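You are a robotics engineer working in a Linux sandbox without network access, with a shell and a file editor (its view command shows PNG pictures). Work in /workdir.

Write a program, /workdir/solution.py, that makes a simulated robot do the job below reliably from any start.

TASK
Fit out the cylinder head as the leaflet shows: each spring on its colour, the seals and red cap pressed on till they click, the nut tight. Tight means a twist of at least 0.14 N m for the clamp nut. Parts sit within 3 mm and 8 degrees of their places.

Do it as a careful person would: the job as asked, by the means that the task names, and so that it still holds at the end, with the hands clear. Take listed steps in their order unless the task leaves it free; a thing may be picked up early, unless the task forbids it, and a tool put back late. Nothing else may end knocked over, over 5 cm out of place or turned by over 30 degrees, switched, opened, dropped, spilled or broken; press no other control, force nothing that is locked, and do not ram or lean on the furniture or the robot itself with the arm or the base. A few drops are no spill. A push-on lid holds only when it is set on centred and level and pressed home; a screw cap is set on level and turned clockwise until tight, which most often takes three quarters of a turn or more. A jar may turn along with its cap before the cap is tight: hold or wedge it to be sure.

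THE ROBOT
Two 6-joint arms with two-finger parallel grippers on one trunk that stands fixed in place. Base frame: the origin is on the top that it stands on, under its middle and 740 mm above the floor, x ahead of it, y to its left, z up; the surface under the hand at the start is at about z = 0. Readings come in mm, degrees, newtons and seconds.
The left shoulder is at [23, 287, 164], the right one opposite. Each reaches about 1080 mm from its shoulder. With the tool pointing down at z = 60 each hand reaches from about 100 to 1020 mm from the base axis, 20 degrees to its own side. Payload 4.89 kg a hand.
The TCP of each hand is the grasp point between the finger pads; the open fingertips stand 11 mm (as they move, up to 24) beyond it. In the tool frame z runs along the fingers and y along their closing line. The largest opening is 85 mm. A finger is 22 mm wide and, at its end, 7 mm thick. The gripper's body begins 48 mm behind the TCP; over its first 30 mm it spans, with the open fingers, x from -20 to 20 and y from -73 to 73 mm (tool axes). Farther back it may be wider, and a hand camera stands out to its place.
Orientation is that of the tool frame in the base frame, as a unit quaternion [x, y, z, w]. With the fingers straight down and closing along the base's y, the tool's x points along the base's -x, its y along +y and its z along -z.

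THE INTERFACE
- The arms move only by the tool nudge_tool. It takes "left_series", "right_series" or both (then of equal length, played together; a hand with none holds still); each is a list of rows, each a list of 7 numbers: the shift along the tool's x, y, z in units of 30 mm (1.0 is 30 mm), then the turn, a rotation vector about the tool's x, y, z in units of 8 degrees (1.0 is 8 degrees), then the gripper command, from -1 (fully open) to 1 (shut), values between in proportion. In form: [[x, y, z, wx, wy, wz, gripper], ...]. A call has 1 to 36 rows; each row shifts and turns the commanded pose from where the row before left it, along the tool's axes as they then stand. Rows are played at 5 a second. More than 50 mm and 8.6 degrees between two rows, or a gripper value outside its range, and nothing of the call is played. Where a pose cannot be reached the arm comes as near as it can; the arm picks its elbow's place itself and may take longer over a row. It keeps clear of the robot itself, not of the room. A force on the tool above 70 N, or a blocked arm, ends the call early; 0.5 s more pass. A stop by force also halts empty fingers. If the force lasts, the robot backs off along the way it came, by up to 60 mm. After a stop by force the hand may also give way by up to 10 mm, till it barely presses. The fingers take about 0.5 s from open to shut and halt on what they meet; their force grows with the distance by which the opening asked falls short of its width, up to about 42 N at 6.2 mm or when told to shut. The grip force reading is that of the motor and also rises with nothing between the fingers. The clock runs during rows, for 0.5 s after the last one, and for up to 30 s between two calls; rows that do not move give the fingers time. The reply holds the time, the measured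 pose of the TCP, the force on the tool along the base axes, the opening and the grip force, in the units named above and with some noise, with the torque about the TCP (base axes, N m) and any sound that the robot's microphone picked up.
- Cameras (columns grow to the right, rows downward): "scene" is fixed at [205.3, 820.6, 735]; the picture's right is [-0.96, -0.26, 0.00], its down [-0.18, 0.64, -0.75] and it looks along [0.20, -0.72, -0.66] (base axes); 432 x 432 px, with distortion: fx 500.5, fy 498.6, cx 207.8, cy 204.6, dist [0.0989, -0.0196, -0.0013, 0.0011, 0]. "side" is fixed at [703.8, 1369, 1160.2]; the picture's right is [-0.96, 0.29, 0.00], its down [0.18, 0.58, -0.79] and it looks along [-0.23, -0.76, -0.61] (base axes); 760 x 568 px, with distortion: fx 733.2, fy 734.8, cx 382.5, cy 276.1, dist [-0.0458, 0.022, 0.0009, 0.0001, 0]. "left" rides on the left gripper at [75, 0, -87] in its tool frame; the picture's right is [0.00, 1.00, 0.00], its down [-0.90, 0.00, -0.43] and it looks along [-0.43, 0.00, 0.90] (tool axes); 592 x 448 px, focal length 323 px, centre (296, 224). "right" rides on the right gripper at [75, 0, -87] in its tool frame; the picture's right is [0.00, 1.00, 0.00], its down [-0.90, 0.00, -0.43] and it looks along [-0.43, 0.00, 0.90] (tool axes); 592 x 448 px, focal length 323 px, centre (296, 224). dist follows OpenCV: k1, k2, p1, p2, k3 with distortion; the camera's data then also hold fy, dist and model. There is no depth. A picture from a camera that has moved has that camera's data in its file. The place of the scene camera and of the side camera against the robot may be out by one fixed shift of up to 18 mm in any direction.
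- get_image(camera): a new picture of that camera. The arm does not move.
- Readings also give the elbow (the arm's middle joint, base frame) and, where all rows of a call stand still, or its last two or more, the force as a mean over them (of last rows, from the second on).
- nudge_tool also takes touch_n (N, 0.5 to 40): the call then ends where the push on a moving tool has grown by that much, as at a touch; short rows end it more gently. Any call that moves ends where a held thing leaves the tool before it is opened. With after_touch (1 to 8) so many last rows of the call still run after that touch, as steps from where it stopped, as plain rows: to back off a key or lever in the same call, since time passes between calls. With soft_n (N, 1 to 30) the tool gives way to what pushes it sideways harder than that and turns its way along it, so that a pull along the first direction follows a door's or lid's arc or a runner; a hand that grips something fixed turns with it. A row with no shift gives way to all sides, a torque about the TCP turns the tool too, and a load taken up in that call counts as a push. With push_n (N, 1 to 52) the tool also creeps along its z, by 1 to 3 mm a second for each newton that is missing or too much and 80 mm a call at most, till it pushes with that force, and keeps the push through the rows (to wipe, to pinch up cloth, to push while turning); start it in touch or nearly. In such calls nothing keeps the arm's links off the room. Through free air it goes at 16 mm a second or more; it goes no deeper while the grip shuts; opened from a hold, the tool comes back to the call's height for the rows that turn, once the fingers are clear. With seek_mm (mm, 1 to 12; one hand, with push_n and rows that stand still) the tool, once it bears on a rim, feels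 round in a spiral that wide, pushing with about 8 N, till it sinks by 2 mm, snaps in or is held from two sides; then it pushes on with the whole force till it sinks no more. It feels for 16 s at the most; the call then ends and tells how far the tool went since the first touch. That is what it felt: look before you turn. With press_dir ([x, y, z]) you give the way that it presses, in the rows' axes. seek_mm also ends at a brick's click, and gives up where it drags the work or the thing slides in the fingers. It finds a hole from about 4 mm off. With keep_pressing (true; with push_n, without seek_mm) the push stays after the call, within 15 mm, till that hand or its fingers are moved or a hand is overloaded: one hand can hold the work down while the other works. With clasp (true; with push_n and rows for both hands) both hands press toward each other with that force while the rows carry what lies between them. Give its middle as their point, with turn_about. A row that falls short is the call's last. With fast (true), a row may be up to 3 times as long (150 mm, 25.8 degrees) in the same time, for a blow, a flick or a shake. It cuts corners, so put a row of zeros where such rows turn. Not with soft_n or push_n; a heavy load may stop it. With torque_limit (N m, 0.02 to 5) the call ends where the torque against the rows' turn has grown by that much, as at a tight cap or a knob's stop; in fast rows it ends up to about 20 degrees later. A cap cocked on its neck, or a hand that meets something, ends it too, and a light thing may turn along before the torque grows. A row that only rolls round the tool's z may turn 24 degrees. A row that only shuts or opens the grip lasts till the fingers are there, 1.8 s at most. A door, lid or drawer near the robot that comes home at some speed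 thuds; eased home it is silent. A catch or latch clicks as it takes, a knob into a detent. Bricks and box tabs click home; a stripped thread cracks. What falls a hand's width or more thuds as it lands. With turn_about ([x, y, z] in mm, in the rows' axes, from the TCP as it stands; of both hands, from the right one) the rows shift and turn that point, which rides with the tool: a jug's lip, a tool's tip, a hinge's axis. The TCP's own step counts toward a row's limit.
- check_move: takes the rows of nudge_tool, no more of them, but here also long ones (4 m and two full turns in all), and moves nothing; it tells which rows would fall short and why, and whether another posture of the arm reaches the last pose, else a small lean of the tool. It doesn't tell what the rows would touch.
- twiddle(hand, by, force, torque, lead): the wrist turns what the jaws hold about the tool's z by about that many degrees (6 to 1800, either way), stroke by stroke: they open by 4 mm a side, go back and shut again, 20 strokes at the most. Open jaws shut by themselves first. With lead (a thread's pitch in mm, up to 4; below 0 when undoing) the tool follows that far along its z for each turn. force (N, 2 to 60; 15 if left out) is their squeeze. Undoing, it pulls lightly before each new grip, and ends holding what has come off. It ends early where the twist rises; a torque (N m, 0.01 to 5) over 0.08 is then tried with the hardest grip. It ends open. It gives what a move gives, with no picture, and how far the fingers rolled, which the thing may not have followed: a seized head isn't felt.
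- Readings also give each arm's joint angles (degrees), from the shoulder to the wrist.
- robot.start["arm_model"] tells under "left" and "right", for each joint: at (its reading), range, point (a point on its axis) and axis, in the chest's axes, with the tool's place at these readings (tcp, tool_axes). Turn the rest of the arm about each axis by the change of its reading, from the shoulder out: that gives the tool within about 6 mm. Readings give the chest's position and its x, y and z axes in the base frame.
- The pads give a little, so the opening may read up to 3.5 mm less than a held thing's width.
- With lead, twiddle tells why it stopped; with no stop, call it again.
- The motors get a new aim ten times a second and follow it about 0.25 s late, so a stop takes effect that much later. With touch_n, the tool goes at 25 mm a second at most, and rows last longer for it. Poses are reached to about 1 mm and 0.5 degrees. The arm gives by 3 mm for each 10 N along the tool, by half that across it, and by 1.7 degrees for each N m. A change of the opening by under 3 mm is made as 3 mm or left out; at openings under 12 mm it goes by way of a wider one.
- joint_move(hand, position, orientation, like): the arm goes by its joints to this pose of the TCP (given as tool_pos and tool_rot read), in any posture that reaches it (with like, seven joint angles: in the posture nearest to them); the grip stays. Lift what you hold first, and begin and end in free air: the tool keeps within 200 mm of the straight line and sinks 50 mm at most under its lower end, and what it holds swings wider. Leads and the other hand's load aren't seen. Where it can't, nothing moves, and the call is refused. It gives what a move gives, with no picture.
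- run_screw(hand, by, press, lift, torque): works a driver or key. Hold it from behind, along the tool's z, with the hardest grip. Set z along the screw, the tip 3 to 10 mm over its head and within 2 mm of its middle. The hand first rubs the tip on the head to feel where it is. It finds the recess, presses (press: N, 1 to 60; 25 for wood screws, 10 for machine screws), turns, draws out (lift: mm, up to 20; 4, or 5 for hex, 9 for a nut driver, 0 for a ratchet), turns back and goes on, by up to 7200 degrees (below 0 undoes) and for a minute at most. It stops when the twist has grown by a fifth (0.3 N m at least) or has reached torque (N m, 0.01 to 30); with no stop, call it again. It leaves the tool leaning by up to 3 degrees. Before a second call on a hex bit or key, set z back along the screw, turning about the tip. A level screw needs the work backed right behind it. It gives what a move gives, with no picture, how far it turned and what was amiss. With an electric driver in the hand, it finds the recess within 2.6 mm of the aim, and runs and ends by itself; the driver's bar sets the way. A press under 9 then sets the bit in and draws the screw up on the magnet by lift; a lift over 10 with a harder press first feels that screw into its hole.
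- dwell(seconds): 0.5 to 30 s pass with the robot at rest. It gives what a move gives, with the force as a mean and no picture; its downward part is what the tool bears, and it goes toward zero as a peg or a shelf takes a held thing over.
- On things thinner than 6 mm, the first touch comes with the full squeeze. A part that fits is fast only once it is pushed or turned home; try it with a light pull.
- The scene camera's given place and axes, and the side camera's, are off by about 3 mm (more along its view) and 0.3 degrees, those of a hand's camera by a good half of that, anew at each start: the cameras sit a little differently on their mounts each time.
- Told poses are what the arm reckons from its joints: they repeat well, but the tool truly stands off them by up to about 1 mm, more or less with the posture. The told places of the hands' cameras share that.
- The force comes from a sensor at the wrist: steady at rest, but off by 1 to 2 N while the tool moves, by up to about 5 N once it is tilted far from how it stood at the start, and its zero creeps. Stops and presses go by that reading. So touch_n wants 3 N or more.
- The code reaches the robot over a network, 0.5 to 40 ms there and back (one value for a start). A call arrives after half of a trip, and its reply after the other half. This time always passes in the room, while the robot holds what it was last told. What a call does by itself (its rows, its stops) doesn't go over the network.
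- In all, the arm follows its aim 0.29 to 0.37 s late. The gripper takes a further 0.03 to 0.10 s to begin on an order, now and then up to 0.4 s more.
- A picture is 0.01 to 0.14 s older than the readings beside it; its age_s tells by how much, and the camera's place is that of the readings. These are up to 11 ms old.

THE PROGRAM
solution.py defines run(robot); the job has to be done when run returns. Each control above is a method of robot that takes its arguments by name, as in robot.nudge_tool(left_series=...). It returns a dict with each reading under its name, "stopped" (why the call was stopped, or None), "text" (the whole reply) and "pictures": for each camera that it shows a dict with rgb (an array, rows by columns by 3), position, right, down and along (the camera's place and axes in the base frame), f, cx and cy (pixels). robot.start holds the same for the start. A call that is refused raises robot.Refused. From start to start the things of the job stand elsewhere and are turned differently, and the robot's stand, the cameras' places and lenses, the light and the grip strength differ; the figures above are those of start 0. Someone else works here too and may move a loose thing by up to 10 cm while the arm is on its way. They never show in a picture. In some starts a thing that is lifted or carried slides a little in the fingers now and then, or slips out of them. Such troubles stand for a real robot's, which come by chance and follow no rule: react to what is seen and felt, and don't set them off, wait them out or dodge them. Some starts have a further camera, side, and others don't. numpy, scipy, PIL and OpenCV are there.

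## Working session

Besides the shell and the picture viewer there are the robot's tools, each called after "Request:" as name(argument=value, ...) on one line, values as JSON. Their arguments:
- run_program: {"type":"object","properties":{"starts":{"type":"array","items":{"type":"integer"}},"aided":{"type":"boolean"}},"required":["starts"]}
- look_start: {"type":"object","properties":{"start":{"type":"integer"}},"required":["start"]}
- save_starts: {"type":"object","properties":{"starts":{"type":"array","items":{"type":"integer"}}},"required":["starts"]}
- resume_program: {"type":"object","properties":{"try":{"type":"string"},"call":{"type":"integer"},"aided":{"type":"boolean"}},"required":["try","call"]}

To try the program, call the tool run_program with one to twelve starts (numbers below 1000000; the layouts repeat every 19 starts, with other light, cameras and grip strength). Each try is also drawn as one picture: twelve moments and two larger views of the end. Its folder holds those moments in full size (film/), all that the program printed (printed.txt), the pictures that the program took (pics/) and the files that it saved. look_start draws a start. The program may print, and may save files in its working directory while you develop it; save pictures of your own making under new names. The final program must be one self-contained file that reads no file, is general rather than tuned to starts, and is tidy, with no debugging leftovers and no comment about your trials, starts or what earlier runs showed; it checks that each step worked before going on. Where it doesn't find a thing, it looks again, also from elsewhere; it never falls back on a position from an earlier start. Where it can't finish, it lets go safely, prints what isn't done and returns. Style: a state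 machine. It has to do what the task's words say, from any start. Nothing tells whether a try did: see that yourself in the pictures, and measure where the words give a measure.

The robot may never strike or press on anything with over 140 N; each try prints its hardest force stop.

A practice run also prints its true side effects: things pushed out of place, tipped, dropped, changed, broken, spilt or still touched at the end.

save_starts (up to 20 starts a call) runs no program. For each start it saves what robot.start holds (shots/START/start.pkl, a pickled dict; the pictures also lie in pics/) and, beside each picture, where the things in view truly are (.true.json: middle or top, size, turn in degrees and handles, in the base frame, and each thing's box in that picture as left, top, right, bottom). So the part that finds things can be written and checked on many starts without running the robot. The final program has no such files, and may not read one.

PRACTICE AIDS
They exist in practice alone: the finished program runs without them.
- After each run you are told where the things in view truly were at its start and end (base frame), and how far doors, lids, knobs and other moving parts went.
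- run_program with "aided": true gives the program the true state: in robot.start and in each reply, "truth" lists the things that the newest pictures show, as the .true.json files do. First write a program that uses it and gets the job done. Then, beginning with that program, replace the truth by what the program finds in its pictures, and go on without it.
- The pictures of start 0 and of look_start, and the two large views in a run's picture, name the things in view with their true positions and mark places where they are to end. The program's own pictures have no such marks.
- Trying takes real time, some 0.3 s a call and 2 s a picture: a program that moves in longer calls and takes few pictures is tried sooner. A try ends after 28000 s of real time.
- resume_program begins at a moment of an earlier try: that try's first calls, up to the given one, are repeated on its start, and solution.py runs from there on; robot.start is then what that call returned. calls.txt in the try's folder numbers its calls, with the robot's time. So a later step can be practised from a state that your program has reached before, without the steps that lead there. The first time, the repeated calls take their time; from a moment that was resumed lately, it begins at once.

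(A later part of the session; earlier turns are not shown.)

```bash
cd /workdir && cat src/d_hand.py src/e_bench.py
```

```text
# ---------------------------------------------------------------- the hands

OPEN = 85.0
FINGER_HALF_WIDTH = 11.0
WRIST_BEHIND_TCP, WRIST_LINK, WRIST_OFFSET, WRIST_RADIUS = 242.0, 100.0, 134.0, 62.0
GIVE_PER_NEWTON = 0.4


class Setback(Exception):
    """A step did not work out."""


def tip_length(opening):
    """How far the fingertips stand beyond the TCP."""
    return np.interp(opening, [13, 29.5, 38.2, 51.2, 68.2, 85.3], [24.4, 23.7, 22.7, 20.8, 16.7, 10.9])


def gripper_points(opening):
    """Points on the gripper's skin, in tool axes."""
    tip, half = tip_length(opening), opening / 2
    slabs = [(tip, 11, half, half + 7), (tip - 7, 11, half, half + 13), (tip - 25, 11, half, half + 13),
             (tip - 42, 14, half, half + 32), (-48, 20, 0, 73), (-75, 20, 0, 73), (-100, 38, 0, 38)]
    points = [(x, side * y, z) for z, depth, inner, outer in slabs for x in (-depth, 0, depth)
              for y in np.linspace(inner, outer, 2 + int((outer - inner) / 18)) for side in (-1, 1)]
    points += [(x, y, z) for x, z in ((-55, -85), (50, -85), (65, -85), (80, -85), (95, -75))
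               for y in (-25, -12, 0, 12, 25)]
    points += [(*45 * unit(angle), -170) for angle in range(0, 360, 45)]
    return np.array(points, float)


class Hand:
    def __init__(self, robot, side):
        self.robot, self.side, self.reply = robot, side, robot.start
        self.sign = 1 if side == "left" else -1
        self.base = np.array(robot.start["arm_model"][side]["point"][0][:2])
        self.camera = Camera(robot.start["pictures"][side], self.position)
        self.width = OPEN
        self.clicked = False

    def read(self, name):
        return np.array(self.reply[f"{self.side}_{name}"], float)

    @property
    def position(self):
        return self.read("tool_pos")

    @property
    def frame(self):
        return Rotation.from_quat(self.read("tool_rot")).as_matrix()

    @property
    def at(self):
        frame, position = self.frame, self.position
        yaw = bearing(frame[:, 1]) - 90
        return pose(position, position[2], yaw, bearing((-frame[2, 2], frame[:2, 2] @ unit(yaw))))

    def wrist(self, at):
        """Where the wrist stands over the bench at this pose, from the arm's base."""
        return (at[:3] - WRIST_BEHIND_TCP * axes(at)[:, 2])[:2] - self.base

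    def heading(self, at):
        """The yaw at which the last joint is in the middle of its range."""
        wrist = self.wrist(at)
        return bearing(wrist) + self.sign * np.degrees(np.arcsin(min(1, WRIST_OFFSET / np.hypot(*wrist))))

    def wrist_joints(self, at):
        """The middles of the three wrist joints at this pose."""
        tool, across = axes(at)[:, 2], np.r_[unit(self.heading(at) + 90), 0]
        outer, link = at[:3] - WRIST_BEHIND_TCP * tool, np.cross(across, tool)
        middle = outer + WRIST_LINK * link / max(np.linalg.norm(link), 0.01)
        return np.array([outer, middle, middle + self.sign * WRIST_OFFSET * across])

    def route(self, start, goal, step=40.0, turn=7.5):
        """Poses on an arc round the arm's base, with the last joint kept within its range."""
        def polar(at):
            offset, heading = at[:2] - self.base, self.heading(at)
            yaw = bearing(offset) + wrap(heading - bearing(offset)) + wrap(at[3] - heading)
            return np.array([np.hypot(*offset), bearing(offset), at[2], yaw, at[4]])

        first, last = polar(start), polar(goal)
        change = last - first
        length = np.linalg.norm([change[0], np.radians(change[1]) * max(first[0], last[0]), change[2]])
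        count = int(np.ceil(max(1, length / step, np.hypot(*change[3:]) / turn)))
        return [pose(self.base + radius * unit(angle), *rest)
                for radius, angle, *rest in np.linspace(first, last, count + 1)[1:]]

    def rows(self, path):
        position, frame, rows = self.position, self.frame, []
        for at in path:
            turn = Rotation.from_matrix(frame.T @ axes(at)).as_rotvec(degrees=True)
            rows.append(np.r_[(at[:3] - position) @ frame / 30, turn / 8, 1 - 2 * self.width / OPEN].tolist())
            position, frame = at[:3], axes(at)
        return rows

    def still_rows(self, count):
        return [[0.0] * 6 + [float(1 - 2 * self.width / OPEN)]] * count

    def send(self, rows, **options):
        self.reply = self.robot.nudge_tool(**{f"{self.side}_series": rows}, **options)
        self.clicked |= any(word in str(self.reply.get("heard")) for word in ("snap", "click"))
        return self.reply["stopped"]

    def reaches(self, path):
        reply = self.robot.check_move(**{f"{self.side}_series": self.rows(path)})
        return "fall short" not in reply["text"]

    def follow(self, path):
        """Moves through free air."""
        for first in range(0, len(path), 34):
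            if self.send(self.rows(path[first:first + 34]) + self.still_rows(1)):
                raise Setback(self.reply["stopped"].split(";")[0])
        if 1.5 < np.linalg.norm(self.position - path[-1][:3]) < 25:
            self.send(self.rows(line(self.at, path[-1], 30)) + self.still_rows(1))
        if np.linalg.norm(self.position - path[-1][:3]) > 5:
            raise Setback(f"the {self.side} arm fell short of its goal")

    def slide(self, goal, step=30.0):
        """Moves through free air in a straight line."""
        self.follow(line(self.at, goal, step))

    def settle(self, goal, tolerance=0.25):
        for _ in range(5):
            if np.linalg.norm(self.position - goal[:3]) < tolerance:
                break
            self.slide(goal)

    def feel(self, goal, force):
        """Moves slowly in a straight line till the goal or a touch; tells whether it touched."""
        return bool(self.send(self.rows(line(self.at, goal, 5.0)), touch_n=force))

    def push(self, force, **options):
        """Presses along the tool, then eases off till it barely touches."""
        self.send(self.still_rows(4), push_n=force, **options)
        dbg("   pushed", force, self.read("wrist_force"), self.position, self.read("opening"))
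        for _ in range(4):
            load = -self.read("wrist_force") @ self.frame[:, 2]
            if load > 4:
                self.send(self.rows([backed(self.at, GIVE_PER_NEWTON * load)]) + self.still_rows(1))

    def grip(self, width):
        self.width = min(float(width), OPEN)
        self.send(self.still_rows(3))

    def look(self):
        picture = self.robot.get_image(camera=self.side)["pictures"][self.side]
        skin = gripper_points(self.read("opening"))
        fingers = [self.position + skin[(side * skin[:, 1] > 0) & (skin[:, 2] > -40)] @ self.frame.T
                   for side in (-1, 1)]
        return View(picture, self.position, self.camera, fingers)

# ---------------------------------------------------------------- the map of the bench

CELL = 5.0
CELLS = np.stack(np.meshgrid(np.arange(-150, 950, CELL), np.arange(-850, 850, CELL)), -1)
TALL_Z = 275.0


def part_columns(parts):
    """Upright cylinders (x, y, radius, top) that enclose these parts."""
    return [(x, y, max(drum.radius, z / 12), z + part.lying * drum.radius)
            for part in parts for drum in part.kind.drums
            for own_z in np.linspace(drum.low, drum.high, 2 + part.lying * int(drum.high - drum.low) // 8)
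            for x, y, z in part.points([(drum.x, 0, own_z)]) if part.lying or own_z == drum.high]


def column_gaps(points, columns):
    columns = np.reshape(columns, (-1, 4))
    aside = np.linalg.norm(points[:, None, :2] - columns[:, :2], axis=-1) - columns[:, 2]
    return np.maximum(aside, points[:, 2:] - columns[:, 3]).min(1, initial=1000.0)


class Bench:
    """The loose parts, the head and what is fitted to it, the injector's holder, and where the mat is bare."""

    def __init__(self, bases):
        self.bases, self.parts, self.head, self.holder = bases, [], None, None
        self.posts = list(HEAD_POSTS)
        self.bare = np.zeros(CELLS.shape[:2], bool)
        self.robot_zone = (CELLS[..., 0] < 110) | np.any(
            [np.linalg.norm(CELLS - base, axis=-1) < 210 for base in bases], 0)
        self.tall_gap = np.zeros(CELLS.shape[:2], np.float32)

    def of_kind(self, kind):
        return [part for part in self.parts if part.kind is kind]

    def expect_injector(self):
        if self.holder:
            self.put(Part(INJECTOR, self.holder.place, level=HOLDER_FLOOR_Z))

    def note_fitted(self, step):
        self.posts += part_columns([Part(step.kind, np.r_[step.spot, 0], level=step.home_z)])

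    def head_gaps(self, points):
        """How far points are from the head's sides, its rim and what stands on it."""
        local = on_level(turned(points[:, :2] - self.head[:2], -self.head[2]), points[:, 2])
        inside = DECK_HALF_SIZE - np.abs(local[:, :2]).max(1)
        walls = np.c_[np.abs(local[:, :2]) - HEAD_HALF_SIZE, np.minimum(inside, local[:, 2] - DECK_Z + 10),
                      local[:, 2] - DECK_RIM_Z].max(1)
        return np.minimum(walls, column_gaps(local, self.posts))

    def fixture_gaps(self, points):
        """How far points are from the head and from the holder."""
        injector = [part for part in self.parts if part.level == HOLDER_FLOOR_Z]
        columns = part_columns([self.holder] + injector if self.holder else [])
        return np.minimum(self.head_gaps(points), column_gaps(points, columns))

    def obstacles(self, but=None):
        """Gives a function that tells how far points are from everything on the bench, but for one part."""
        things = self.parts + [self.holder] * bool(self.holder)
        columns = np.reshape(part_columns(
            thing for thing in things
            if not (but and thing.kind is but.kind and distance(thing.place, but.place) < 15)), (-1, 4))

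        def gaps(points):
            aside = sample(self.tall_gap, (points[:, :2] - CELLS[0, 0]) / CELL)
            tall = np.maximum(aside + np.minimum(0.35 * points[:, 2], 40), points[:, 2] - TALL_Z)
            return np.min([column_gaps(points, columns), self.head_gaps(points), tall], 0)

        return gaps

    def in_sight(self, view, xy):
        spot = on_level(xy, 8.0)
        ray = spot + np.linspace(0, 1, 100)[:, None] * (view.eye - spot)
        return self.fixture_gaps(ray).min() > 1 and all(distance(xy, base) > 80 for base in self.bases)

    def note_mat(self, views):
        """Whatever is large, is not the head and hides the mat from every view counts as tall."""
        for view in views:
            pixels = view.pixel(on_level(CELLS, 0.0))
            self.bare |= view.holds(pixels) & (sample(view.masks["mat"], pixels) > 0)
        known = self.fixture_gaps(on_level(CELLS, 0.0).reshape(-1, 3)) < 0
        near_known = cv2.dilate(known.reshape(self.bare.shape).astype(np.uint8), disc(3)) > 0
        covered = ~(self.bare | near_known | self.robot_zone)
        tall = cv2.morphologyEx(covered.astype(np.uint8), cv2.MORPH_OPEN, np.ones((11, 11), np.uint8))
        self.tall_gap = CELL * cv2.distanceTransform(1 - tall, cv2.DIST_L2, 5)

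    def note_parts(self, view, missing=None):
        """Brings the list of loose parts up to date, and gives those that this view shows."""
        self.parts = [part for part in self.parts if not self.has_left(view, part)]
        shown = []
        for part in spot_parts(view, missing):
            if part.kind is HOLDER:
                if not self.holder or distance(self.holder.place, part.place) > 15:
                    self.holder = part
                continue
            if not self.in_sight(view, part.place[:2]):
                continue
            slant = distance(view.eye, part.place) / view.eye[2]
            part = part._replace(quality=part.quality - 0.2 * slant - view.eye[2] / 2000)
            rivals = [other for other in self.parts if distance(other.place, part.place) < 15]
            if all(part.quality > other.quality for other in rivals):
                self.put(part)
            shown.append(part)
        return shown

    def find_on_deck(self, view, kind):
        """The best match for a part that has fallen onto the head; the head's own features are painted over."""
        def cover(points, value):
            pixels = view.pixel(on_level(placed(points[:, :2], self.head), points[:, 2]))
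            cv2.fillConvexPoly(deck, cv2.convexHull(np.round(pixels).astype(np.int32)), value)

        deck, circle = np.zeros(view.rgb.shape[:2], np.uint8), unit(np.arange(0, 360, 20))
        cover(on_level(DECK_HALF_SIZE * np.sqrt(2) * unit(np.arange(45, 360, 90)), DECK_Z), 1)
        rings = [(*valve, 21, DECK_Z) for valve in VALVES if kind in (BLUE_SPRING, YELLOW_SPRING)]
        for x, y, radius, top in self.posts + rings:
            cover(np.vstack([on_level((x, y) + (radius + 1) * circle, z) for z in (DECK_Z, top)]), 0)
        plain = copy.copy(view)
        plain.colours = np.where(deck[..., None], view.colours, np.median(view.colours[deck > 0], 0))
        return recognise(plain, Part(kind, self.head, level=DECK_Z), DECK_HALF_SIZE)

    def has_left(self, view, part):
        ring = part.place[:2] + 0.7 * part.kind.width / 2 * unit(np.arange(0, 360, 30))
        pixels = view.pixel(on_level(ring, 8.0))
        return (not part.level and view.holds(pixels, 10).all() and sample(view.masks["mat"], pixels).all()
                and self.in_sight(view, part.place[:2]))

    def put(self, part):
        self.forget(part)
        self.parts.append(part)

    def forget(self, part):
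        self.parts = [other for other in self.parts if distance(other.place, part.place) >= 15]
```

```bash
cd /workdir && cat src/f_plan.py
```

```text
# ---------------------------------------------------------------- planning

SAFE_Z = 340.0
LOOK_BACK = 150.0
WRIST_ROOM = 236.0
PINCH_DEPTH, TIP_FLOOR = 5.0, 1.3
ANY_TURN, LENGTHWISE = range(0, 360, 15), (0, 180)
# The spot near the injector's centre of gravity, and its width there.
INJECTOR_WAIST = (0, 0, 76), 18

# swing: the change of pitch before the part is set down again; None if it can go straight to the head.
Grasp = namedtuple("Grasp", "at width opening swing")


class Held(namedtuple("Held", "kind foot axes")):
    """A part in the fingers: its foot and its axes, both in the tool's axes."""

    @cached_property
    def points(self):
        return self.foot + drum_circles(self.kind)[:, ::3].reshape(-1, 3) @ self.axes.T

    @property
    def yaw(self):
        """The part's yaw, counted from that of an upright hand."""
        return bearing(DOWN @ self.axes[:, 0])

    def pose_for(self, xy, z, yaw, pitch=0.0, over_foot=0.0):
        """The hand's pose that brings the part's foot, or a point on its axis, to this place."""
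        at = pose(xy, z, yaw, pitch)
        return at - np.r_[axes(at) @ (self.foot + over_foot * self.axes[:, 2]), 0, 0]

    def set_down(self, at):
        """The part as it will rest on the mat when it is let go at this pose."""
        kind, own = self.kind, axes(at) @ self.axes
        middle = at[:2] + (axes(at) @ self.foot + own[:, 2] * kind.height / 2)[:2]
        lying = [tilt for tilt in kind.rests if tilt not in (UPRIGHT, INVERTED)]
        if lying and abs(own[2, 2]) < 0.5 and kind is not RETAINER:
            return Part(kind, np.r_[middle, bearing(own[:, 2])], lying[0])
        inverted = own[2, 2] < 0 and INVERTED in kind.rests
        return Part(kind, np.r_[middle, bearing(own[:, 1]) - 90], INVERTED if inverted else UPRIGHT)


def pinch_pose(point, level, width, yaw, pitch):
    """The pose that has this point between the pads, as far from their edges as the bench allows."""
    cos, sin = np.abs(unit(pitch))
    room = point[2] - level - TIP_FLOOR
    depth = min(PINCH_DEPTH, room / (cos + sin))
    aside = max(0.0, FINGER_HALF_WIDTH - (room - depth * cos) / sin) if pitch else 0.0
    at = pose(point, point[2], yaw, pitch)
    return at + np.r_[axes(at) @ (-np.sign(pitch) * aside, 0, depth - tip_length(width)), 0, 0]


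def pinches(part, turns, pitch, swing, spot=None, width=None, cost=0.0):
    """Grasps with their costs, at these turns of the hand from the part's yaw, at a spot in its own axes."""
    kind, width = part.kind, width or part.kind.width
    point = part.points(spot or (0, 0, kind.pinch_z))
    point[2] = max(point[2], part.level + PINCH_DEPTH)
    for turn, aside in itertools.product(turns, (0, -6, 6) if swing == 0 else (0,)):
        yaw = part.place[2] + turn
        at = pinch_pose(point + np.r_[aside * unit(yaw), 0], part.level, width, yaw, pitch)
        askew = abs(wrap(turn, 180)) if kind is CLAMP and not spot else 0
        for play, crowding in ((14, 0), (7, 3)):
            grasp = Grasp(at, width, width + play + 0.6 * askew, swing)
            yield grasp, cost + crowding + 0.3 * askew + 0.7 * abs(aside)


def useful_grasps(part):
    """The grasps from which a part can be fitted or, if it has fallen over, be turned towards upright."""
    kind = part.kind
    ahead, back = {RETAINER.name: (33, -67), INJECTOR.name: (28, -59)}.get(kind.name, (25, -55))
    if part.tilt == UPRIGHT:
        square = {CLAMP.name: LENGTHWISE, NUT.name: range(0, 360, 60)}.get(kind.name, ANY_TURN)
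        yield from pinches(part, square, 0, None)
        return
    spot, width = INJECTOR_WAIST if kind is INJECTOR else (None, None)
    either_end = kind in (BLUE_SPRING, YELLOW_SPRING)
    for end, pitch, swing in ((0, back, ahead - back), (180, ahead, back - ahead)):
        turns = ANY_TURN if part.tilt == INVERTED else LENGTHWISE if either_end else [end]
        yield from pinches(part, turns, pitch, swing, spot, width)


def moving_grasps(part):
    """The grasps by which a part can at least be brought to a better place."""
    kind = part.kind
    for pitch in (0, -15, -25, -35, -45, -55):
        ways = [(ANY_TURN, None, None)]
        if kind is CLAMP:
            turns = [turn + askew for turn in LENGTHWISE for askew in (-30, -15, 0, 15, 30)]
            ways = [(turns, None, None)] + [(turns, (eye.x, 0, kind.pinch_z), 2 * eye.radius) for eye in kind.drums[:2]]
        elif kind is INJECTOR:
            ways = [(LENGTHWISE, *INJECTOR_WAIST)] * part.lying
        elif part.lying:
            middle = (0, 0, kind.height / 2)
            ways = [(LENGTHWISE, middle, kind.width), ((90, 270), middle, kind.height)]
        for rank, (turns, spot, width) in enumerate(ways):
            yield from pinches(part, turns, pitch, 0, spot, width, 4 * min(rank, 1) - 0.15 * pitch)


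def path_gap(gaps, hand, path, opening, held=None):
    """The least room that the gripper, what it holds and the wrist have along a path."""
    gripper = gripper_points(opening)
    skin = np.vstack([gripper, held.points]) if held else gripper
    points = np.array([at[:3] + skin @ axes(at).T for at in path])
    over_bench = points[:, :len(gripper)][:, gripper[:, 2] < -40, 2].min()
    joints = np.vstack([hand.wrist_joints(at) for at in path])
    wrist_gap = min(gaps(joints).min(), joints[:, 2].min()) - WRIST_RADIUS
    return min(gaps(points.reshape(-1, 3)).min(), over_bench, wrist_gap)


def crampedness(gaps, hand, at, opening, held=None):
    """A cost for how twisted and hemmed in the hand is at a pose and on its way in; infinite if it won't fit."""
    twist = abs(wrap(at[3] - hand.heading(at)))
    if twist > 160 or np.hypot(*hand.wrist(at)) < WRIST_ROOM:
        return np.inf
    gap = path_gap(gaps, hand, [backed(at, length) for length in (0, 15, 35, 70, 110, LOOK_BACK)], opening, held)
    return 0.02 * twist - min(gap, 15) - 3 * min(gap, 4) if gap > 0 else np.inf


def best_reachable(hand, options):
    """Of (cost, pose, label), the label of the cheapest one that the arm can reach."""
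    for _, at, label in sorted((option for option in options if option[0] < np.inf), key=lambda o: o[0])[:80]:
        ready = backed(at, LOOK_BACK)
        way_there = hand.route(at_height(hand.at, SAFE_Z), at_height(ready, SAFE_Z), 150, 30)
        if hand.reaches(way_there + [ready, backed(at, 40), at, raised(at, 12)]):
            return label
    return None


def plan_grasp(bench, hand, part, blocked):
    """The best grasp of a part that is not like one of the blocked poses."""
    def is_new(at):
        return all(distance(at, old) > 8 or abs(wrap(at[3] - old[3])) > 50 or abs(at[4] - old[4]) > 15
                   for old in blocked)

    gaps = bench.obstacles(but=part)
    for grasps in [useful_grasps] * (part.level != DECK_Z) + [moving_grasps]:
        best = best_reachable(hand, [(cost + crampedness(gaps, hand, grasp.at, grasp.opening), grasp.at, grasp)
                                     for grasp, cost in grasps(part) if is_new(grasp.at)])
        if best:
            return best
    return None


def plan_set_down(bench, hand, held, pitch):
    """A pose at this pitch in which the held part just touches an open piece of the mat, handy for the next grasp."""
    gaps = bench.obstacles()
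    spots = CELLS[::6, ::6][bench.bare[::6, ::6]]
    reach = np.linalg.norm(spots - hand.base, axis=1)
    spots = spots[(reach > 300) & (reach < 600) & (spots[:, 0] > 150) & (hand.sign * spots[:, 1] > -60)]
    costs = (0.02 * np.linalg.norm(spots - hand.position[:2], axis=1)
             - 0.2 * np.minimum(gaps(on_level(spots, 0.0)), 95))
    opening = hand.read("opening")
    lowest = (np.vstack([gripper_points(opening), held.points]) @ axes(pose((0, 0), 0, 0, pitch))[2]).min()
    options = []
    for index, turn in itertools.product(np.argsort(costs)[:30], range(-180, 180, 30)):
        at = held.pose_for(spots[index], 0, hand.at[3] + turn, pitch, held.kind.height / 2)
        at = at_height(at, -lowest)
        cost = costs[index] + 0.02 * abs(turn) + crampedness(gaps, hand, at, opening + 14, held)
        handy = cost < np.inf and any(crampedness(gaps, hand, grasp.at, grasp.opening) < -15
                                      for grasp, _ in useful_grasps(held.set_down(at)))
        options.append((cost + 30 * (not handy), at, at))
    return best_reachable(hand, options)


def plan_into_holder(bench, hand, held, pitch):
    """A pose at this pitch in which the held injector stands in its holder."""
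    gaps = bench.obstacles(but=bench.holder)
    poses = [held.pose_for(bench.holder.place, HOLDER_FLOOR_Z, yaw, pitch) for yaw in ANY_TURN]
    return best_reachable(hand, [(crampedness(gaps, hand, at, held.kind.width + 20), at, at) for at in poses])


def plan_route(bench, hand, goal, held):
    """The lowest way to a pose that keeps well clear of all things."""
    start, gaps, opening = hand.at, bench.obstacles(), max(hand.width, hand.read("opening"))
    wanted = min(15, path_gap(gaps, hand, [start, goal], opening, held) - 1)
    for level in (0, 150, 215, 275, SAFE_Z):
        stops = [start, goal]
        if level:
            stops[1:1] = [at_height(at, max(at[2], level)) for at in stops]
        path = [at for leg in zip(stops, stops[1:]) for at in hand.route(*leg, step=25 if held else 42)]
        if path_gap(gaps, hand, path, opening, held) > wanted:
            break
    return path
```

```bash
cd /workdir && cat src/g_job.py
```

```text
# ---------------------------------------------------------------- the job

SWEEP = [(430, 400, 0), (270, 400, -20), (270, 130, -20), (430, 130, 0)]
CALIBRATION = [(0, -40, SAFE_Z, 0), (30, 30, SAFE_Z, 130), (-30, 30, SAFE_Z, -130),
               (0, -25, 195, -130), (0, 25, 195, 130), (0, 0, 195, 0)]
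LOOKOUTS = ([pose((x, y), SAFE_Z, 0, pitch) for x, pitch in ((270, -20), (440, 0))
             for y in (-510, -310, -100, 100, 310, 510)]
            + [pose((560, y), SAFE_Z, 0, -12) for y in (-330, -110, 110, 330)])
NUT_TORQUE, NUT_PITCH = 0.23, 1.5
PRESS_FORCES = (20, 30, 40, 50)
TRIES_PER_STEP = 24


class Job:
    """The state machine: each state is a method that returns the next one."""

    def __init__(self, robot):
        self.robot = robot
        self.hands = [Hand(robot, "left"), Hand(robot, "right")]
        self.hand = self.hands[0]
        self.bench = Bench([hand.base for hand in self.hands])
        self.steps = list(STEPS)
        self.part = self.grasp = self.held = self.aim = None
        self.surveyed = self.searched = self.on_head = False
        self.blocked = []
        self.tries = self.fastenings = 0

    def run(self):
        state = self.survey
        while state and self.tries < TRIES_PER_STEP + 5:
            try:
                dbg("state", state.__name__, self.steps[0].kind.name if self.steps else "")
                state = state()
            except (Setback, self.robot.Refused) as setback:
                print(f"Setback: {setback}")
                self.tries += 1
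                state = self.recover
        for step in self.steps:
            print(f"Not done: {step.kind.name}")

    # ---- helpers

    def travel(self, goal):
        self.hand.follow(plan_route(self.bench, self.hand, goal, self.held))

    def park(self):
        self.hand.width = OPEN
        self.hand.slide(at_height(self.hand.at, SAFE_Z), 42)
        self.hand.follow(self.hand.route(self.hand.at, pose((430, 520 * self.hand.sign), SAFE_Z, 0)))

    def use(self, hand):
        if hand is not self.hand:
            self.park()
            self.hand = hand

    def hand_for(self, xy):
        return min(self.hands, key=lambda hand: distance(hand.base, xy))

    def look_from(self, at):
        self.travel(at)
        return self.hand.look()

    def hold(self, part):
        hand = self.hand
        self.held = Held(part.kind, (part.foot - hand.position) @ hand.frame, hand.frame.T @ part.axes)

    def held_foot(self):
        return self.hand.position + self.hand.frame @ self.held.foot

    def let_go(self, play):
        self.held = None
        self.hand.grip(self.hand.read("opening") + play)

    def working_yaw(self):
        """The hand's yaw at the head: square to it, so that the fingers pass between the valves."""
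        head = self.bench.head
        heading = self.hand.heading(pose(head, 0, 0))
        return heading + wrap(head[2] - heading, 180)

    def fitting_yaw(self):
        return self.bench.head[2] - self.held.yaw if self.held.kind is CLAMP else self.working_yaw()

    def over_aim(self, tip_z, opening):
        """The upright pose over the place being worked on, with the fingertips at this height."""
        return pose(self.aim, tip_z + tip_length(opening), self.working_yaw())

    def take_aim(self, view):
        """Measures the head anew, and with it the place where the step's part goes."""
        step = self.steps[0]
        head, share = fit_rims([view], HEAD_RIMS, [self.bench.head], (3, 1.5, 1))
        if share < 0.25:
            head, share = fit_rims([view], HEAD_RIMS, [find_head(view)[1]], (3, 1.5, 1))
        dbg("head", head, share)
        if share < 0.25:
            raise Setback("the head is not seen")
        self.bench.head, self.aim = head, placed(step.spot, head)
        if step.kind in (CLAMP, CAP):
            top = measure_part(view, Part(INJECTOR, head, level=INJECTOR_SEAT_Z))
            dbg("injector top", None if top is None else top.place - head)
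            if top:
                self.aim += (top.place - head)[:2] * (0.5 if step.kind is CLAMP else 1)

    def measure(self, view):
        """The chosen part as this close view shows it, or None if it is not there."""
        guess = self.part
        for part in self.bench.note_parts(view):
            if part.kind is guess.kind and distance(part.place, guess.place) < 15:
                guess = guess._replace(place=np.r_[part.place[:2], guess.place[2]])
        if guess.level == HOLDER_FLOOR_Z:
            return measure_part(view, guess)
        part = recognise(view, guess, 8)
        dbg("recognised", part.tilt, part.place, part.quality)
        if part.quality < 0.45:
            return None
        exact = measure_part(view, part) if part.tilt == UPRIGHT else None
        return exact if exact or part.kind is CLAMP else part._replace(quality=1.0)

    def all_found(self):
        kind = self.steps[0].kind
        return len(self.bench.of_kind(kind)) >= sum(step.kind is kind for step in self.steps)

    def search_deck(self):
        head, kind, finds = self.bench.head, self.steps[0].kind, []
        self.use(self.hand_for(head))
        for x, y in [(0, 0), (45, 0), (0, 45), (-45, 0), (0, -45)]:
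            yaw = self.hand.heading(pose(head, 0, 0))
            at = pose(placed((x, y), head) + 90 * unit(yaw), 240, yaw, -15)
            finds.append(self.bench.find_on_deck(self.look_from(at), kind))
            dbg("on deck", finds[-1].tilt, finds[-1].place, finds[-1].quality)
        best = max(finds, key=lambda part: part.quality)
        if best.quality > 0.55 and sum(distance(best.place, part.place) < 6 for part in finds) > 1:
            self.bench.put(best)

    def press_home(self):
        for force in PRESS_FORCES:
            if not self.hand.clicked:
                self.hand.push(force)

    def turn_nut(self, degrees):
        hand = self.hand
        hand.reply = self.robot.twiddle(hand=hand.side, by=degrees, force=20, torque=NUT_TORQUE,
                                        lead=NUT_PITCH * np.sign(degrees).item())
        dbg("twiddled", hand.at, hand.reply["stopped"], hand.reply.get("fingers rolled"), hand.read("opening"))
        hand.width = NUT.width + 10

    def step_done(self):
        self.bench.note_fitted(self.steps.pop(0))
        self.tries, self.on_head, self.blocked = 0, False, []
        return self.choose

    # ---- states

    def survey(self):
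        """Looks over the bench with both hands, and finds the head, the parts and what is in the way."""
        for hand in self.hands:
            hand.slide(at_height(hand.at, SAFE_Z))
        for self.hand in self.hands:
            self.park()
        views = []
        for hand in self.hands[::-1]:
            self.use(hand)
            for x, y, pitch in SWEEP:
                hand.follow(hand.route(hand.at, pose((x, y * hand.sign), SAFE_Z, 0, pitch)))
                views.append(hand.look())
            hand.camera.mat = commonest_colour([view.rgb for view in views[-len(SWEEP):]])
        self.bench.head = max((find_head(view) for view in views), key=lambda find: find[0])[1]
        for hand in self.hands:
            self.use(hand)
            views += self.calibrate()
        holders = [part for view in views for part in spot_parts(view) if part.kind is HOLDER]
        self.bench.holder = max(holders, key=lambda part: part.quality, default=None)
        self.bench.expect_injector()
        self.bench.note_mat(views)
        for view in views:
            self.bench.note_parts(view)
        dbg("parts", len(self.bench.parts))
        self.surveyed = True
        return self.choose

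    def calibrate(self):
        """Fits the head's place and the camera's mount to several views of the head."""
        hand, views, guesses = self.hand, [], []
        for x, y, z, twist in CALIBRATION:
            at = pose(self.bench.head[:2] + (x, y), z, 0)
            at[3] = hand.heading(at) + twist
            hand.follow(hand.route(hand.at, at))
            views.append(hand.look())
            score, guess = find_head(views[-1])
            if score < 0.4:
                raise Setback("the head is not seen")
            guesses.append(fit_rims(views[-1:], HEAD_RIMS, [guess], (3, 2.5))[0])
        self.bench.head, share = fit_rims(views, HEAD_RIMS, guesses, (3, 1.5, 1), calibrate=True)
        dbg("calibrated", hand.side, self.bench.head, share, hand.camera.mount)
        if share < 0.5:
            raise Setback("the views of the head do not agree")
        return views

    def choose(self):
        """Chooses the part for the next step, and the hand nearest to it."""
        self.tries += 1
        if not self.steps or self.tries > TRIES_PER_STEP:
            return self.finish
        parts = self.bench.of_kind(self.steps[0].kind)
        if not parts or not (self.all_found() or self.searched):
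            return self.search
        self.part = max(parts, key=lambda part: (part.level, part.quality))
        self.use(self.hand_for(self.part.place))
        return self.inspect

    def search(self):
        """Looks for a missing part: close by, on the head, and then all over the bench."""
        kind, start = self.steps[0].kind, self.hand.position
        self.hand.width, self.searched = OPEN, True
        lookouts = [at_height(self.hand.at, SAFE_Z)] + sorted(LOOKOUTS, key=lambda at: distance(at, start))
        for count, at in enumerate(lookouts):
            self.use(self.hand_for(at) if count else self.hand)
            self.bench.note_parts(self.look_from(at), missing=kind)
            if count == 2 and not self.all_found():
                self.search_deck()
            if self.all_found():
                return self.choose
        if kind is INJECTOR:
            self.bench.expect_injector()
        self.tries += TRIES_PER_STEP // 4
        return self.choose

    def inspect(self):
        """Looks at the part from where the hand will come down on it, till plan and picture agree."""
        hand, looks = self.hand, []
        while True:
            self.grasp = plan_grasp(self.bench, hand, self.part, self.blocked)
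            dbg("plan", self.part.place, self.part.tilt, self.grasp)
            if self.grasp is None:
                self.bench.forget(self.part)
                self.blocked = []
                raise Setback(f"the {self.part.kind.name} is out of reach")
            ready = backed(self.grasp.at, 75 if self.part.level else LOOK_BACK)
            if self.part.level == DECK_Z or len(looks) > 3 or looks and distance(ready, looks[-1]) < 8:
                return self.pick
            looks.append(ready)
            hand.width = OPEN
            part = self.measure(self.look_from(ready))
            self.bench.forget(self.part)
            if part is None:
                self.searched = False
                return self.choose
            self.part = part
            self.bench.put(part)

    def pick(self):
        hand, part, (at, width, opening, swing) = self.hand, self.part, self.grasp
        hand.width = opening
        self.travel(backed(at, 75 if part.level == HOLDER_FLOOR_Z else LOOK_BACK))
        hand.slide(backed(at, 60))
        hand.settle(backed(at, 60 if part.level == DECK_Z else 45), 0.5)
        if not hand.feel(at, 6):
            hand.settle(at, 0.3)
        elif np.linalg.norm(hand.position - at[:3]) > 2.5:
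            self.blocked.append(at)
            if part.level == DECK_Z:
                self.bench.forget(part)
            raise Setback(f"the fingers met something on the way to the {part.kind.name}")
        hand.grip(0)
        dbg("gripped", hand.position - at[:3], hand.read("opening"), hand.read("grip_force"), hand.read("wrist_force"))
        self.bench.forget(part)
        if not -3.5 < hand.read("opening") - width < (3 if swing is None else 6):
            raise Setback(f"the fingers did not close on the {part.kind.name}")
        if part.kind is CLAMP and width == CLAMP.width:
            part = part._replace(place=part.place - (0, 0, wrap(part.place[2] - at[3], 180)))
        if part.level == HOLDER_FLOOR_Z:
            self.bench.holder = Part(HOLDER, part.place)
        self.hold(part)
        if swing is None:
            self.held.foot[1] = 0
        hand.slide(backed(at, 65), 12)
        if swing is None:
            return self.carry
        return self.stand_injector if part.kind is INJECTOR and swing else self.put_down

    def put_down(self):
        """Sets the held part on an open piece of the mat, turned as the grasp was meant to turn it."""
        hand, held = self.hand, self.held
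        at = plan_set_down(self.bench, hand, held, self.grasp.at[4] + (self.grasp.swing or 0))
        dbg("set down at", at)
        if at is None:
            raise Setback("there is no room to put a part down")
        self.travel(raised(backed(at, 35), 15))
        hand.slide(raised(at, 10))
        hand.feel(raised(at, -6), 4)
        dbg("put down", hand.at - at)
        self.bench.put(held.set_down(hand.at))
        self.let_go(14)
        hand.slide(backed(at, 40), 10)
        hand.slide(backed(at, LOOK_BACK))
        return self.choose

    def stand_injector(self):
        """Puts the injector, which can't stand by itself, back into its holder."""
        hand = self.hand
        at = plan_into_holder(self.bench, hand, self.held, self.grasp.at[4] + (self.grasp.swing or 0))
        dbg("into holder at", at)
        if at is None:
            raise Setback("the holder is out of reach")
        self.travel(raised(at, HOLDER.height + 20))
        hand.settle(raised(at, HOLDER.height + 5))
        hand.feel(raised(at, -6), 5)
        dbg("in holder", hand.at - at, hand.read("wrist_force"))
        if hand.position[2] > at[2] + 10:
            hand.push(10, seek_mm=8, press_dir=(-hand.frame[2]).tolist())
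            dbg("in holder", hand.at - at, hand.read("wrist_force"))
        self.let_go(16)
        self.bench.expect_injector()
        hand.slide(backed(hand.at, 100), 10)
        return self.choose

    def carry(self):
        """Brings the part over the head, to where the camera sees its place."""
        step, yaw = self.steps[0], self.fitting_yaw()
        on_injector = step.kind in (CLAMP, CAP)
        over = self.bench.head[:2] + 45 * unit(yaw) if on_injector else placed(step.spot, self.bench.head)
        self.take_aim(self.look_from(self.held.pose_for(over, 190 if on_injector else 165, yaw)))
        return self.insert

    def insert(self):
        """Lowers the part onto its guide by feel, and lets go once it is well on."""
        step, hand, held, yaw = self.steps[0], self.hand, self.held, self.fitting_yaw()
        hand.clicked = False
        hand.slide(held.pose_for(self.aim, self.held_foot()[2], yaw))
        hand.slide(held.pose_for(self.aim, step.entry_z + 12, yaw))
        hand.settle(held.pose_for(self.aim, step.entry_z + 12, yaw))
        self.on_head, self.fastenings = True, 0
        hand.feel(held.pose_for(self.aim, step.rest_z - 7, yaw), 6)
        dbg("felt", self.held_foot() - (*self.aim, step.rest_z), hand.read("wrist_force"))
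        if self.held_foot()[2] > step.rest_z + 3:
            hand.push(10, seek_mm=4)
            dbg("sought", self.held_foot() - (*self.aim, step.rest_z), hand.read("wrist_force"))
        if self.held_foot()[2] > min(step.rest_z + 8, step.entry_z - 1.5):
            raise Setback(f"the {step.kind.name} does not go on")
        self.let_go(10)
        hand.slide(raised(hand.at, 15), 8)
        return self.fasten

    def fasten(self):
        self.fastenings += 1
        if self.fastenings > 2:
            return self.take_off
        return {SEAL.name: self.press_seal, NUT.name: self.tighten}.get(self.steps[0].kind.name, self.check_seat)

    def press_seal(self):
        """Takes the seal by its neck and presses on its shoulder till it clicks."""
        step, hand = self.steps[0], self.hand
        for neck_z in (11, 12.5, 10):
            if hand.clicked:
                break
            at = self.over_aim(step.rest_z + neck_z, SEAL.width)
            hand.slide(raised(at, 8))
            hand.feel(at, 6)
            hand.settle(at, 0.4)
            hand.grip(0)
            dbg("neck", hand.position - at[:3], hand.read("opening"), hand.read("wrist_force"))
            if hand.read("opening") < 12.5:
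                self.on_head = False
                raise Setback("no seal is on the valve")
            self.press_home()
            hand.grip(SEAL.width + 10)
        hand.slide(self.over_aim(step.entry_z + 25, SEAL.width))
        if not hand.clicked:
            raise Setback("the seal does not click")
        return self.step_done()

    def tighten(self):
        step, hand = self.steps[0], self.hand
        for turns in range(0, 14, 2):
            foot_z = max(step.rest_z - turns * NUT_PITCH, step.home_z + 1)
            hand.slide(self.over_aim(foot_z + 5, NUT.width))
            self.turn_nut(720)
            if "torque asked for" in str(hand.reply["stopped"]):
                hand.slide(raised(hand.at, 25), 8)
                return self.check_seat
        raise Setback("the nut does not come tight")

    def check_seat(self):
        """Feels with the fingertips whether the part's top is as high as it should be; presses the cap on."""
        step, hand = self.steps[0], self.hand
        home = self.over_aim(step.home_z + step.kind.height, step.straddle)
        hand.slide(at_height(hand.at, max(hand.position[2], home[2] + 18)))
        hand.slide(raised(home, 18))
        hand.grip(step.straddle)
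        hand.settle(raised(home, 18), 0.4)
        hand.feel(raised(home, -8), 6)
        dbg("top", True, hand.position - home[:3], hand.read("opening"))
        if step.kind is CAP and hand.position[2] > home[2] - 2.5:
            self.press_home()
            dbg("top pressed", hand.clicked, hand.position - home[:3], hand.read("wrist_force"))
        proud = hand.position[2] - home[2]
        hand.slide(raised(home, 25))
        if proud < -2.5:
            self.on_head = False
            raise Setback(f"no {step.kind.name} is in its place")
        if proud > 2.2 or step.kind is CAP and not hand.clicked:
            raise Setback(f"the {step.kind.name} is not home")
        return self.step_done()

    def take_off(self):
        """Takes a part that will not sit right off the head, to begin the step again."""
        step, hand, kind = self.steps[0], self.hand, self.steps[0].kind
        self.on_head = False
        at = self.over_aim(step.rest_z + kind.pinch_z - 2, kind.width)
        hand.grip(kind.width + 12)
        hand.slide(raised(at, 30))
        hand.feel(at, 6)
        if kind is NUT:
            self.turn_nut(-1800)
        hand.grip(0)
        if abs(hand.read("opening") - kind.width) > 4.5:
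            raise Setback(f"the {kind.name} can't be taken off")
        self.hold(Part(kind, np.r_[self.aim, self.bench.head[2]], level=step.rest_z + hand.position[2] - at[2]))
        self.grasp = Grasp(at, kind.width, hand.width, None)
        if hand.feel(raised(hand.at, step.entry_z - step.rest_z + 10), 25):
            self.let_go(10)
            self.on_head, self.fastenings = True, 0
            raise Setback(f"the {kind.name} is stuck")
        return self.put_back

    def put_back(self):
        return self.stand_injector if self.held.kind is INJECTOR else self.put_down

    def recover(self):
        """Gets the hand clear after a setback, and goes on from what it still holds or has put on."""
        hand, holding = self.hand, self.held and self.hand.read("opening") > 8
        if not holding:
            self.held = None
            hand.grip(max(hand.read("opening") + 8, 27))
        hand.slide(backed(hand.at, np.clip(240 - hand.position[2], 0, LOOK_BACK)))
        if holding:
            self.on_head = False
            return self.put_back
        if self.tries > TRIES_PER_STEP:
            return self.finish
        if not self.surveyed:
            return self.survey
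        self.searched = False
        return self.fasten if self.on_head else self.choose

    def finish(self):
        self.park()
        return None


def run(robot):
    Job(robot).run()
```

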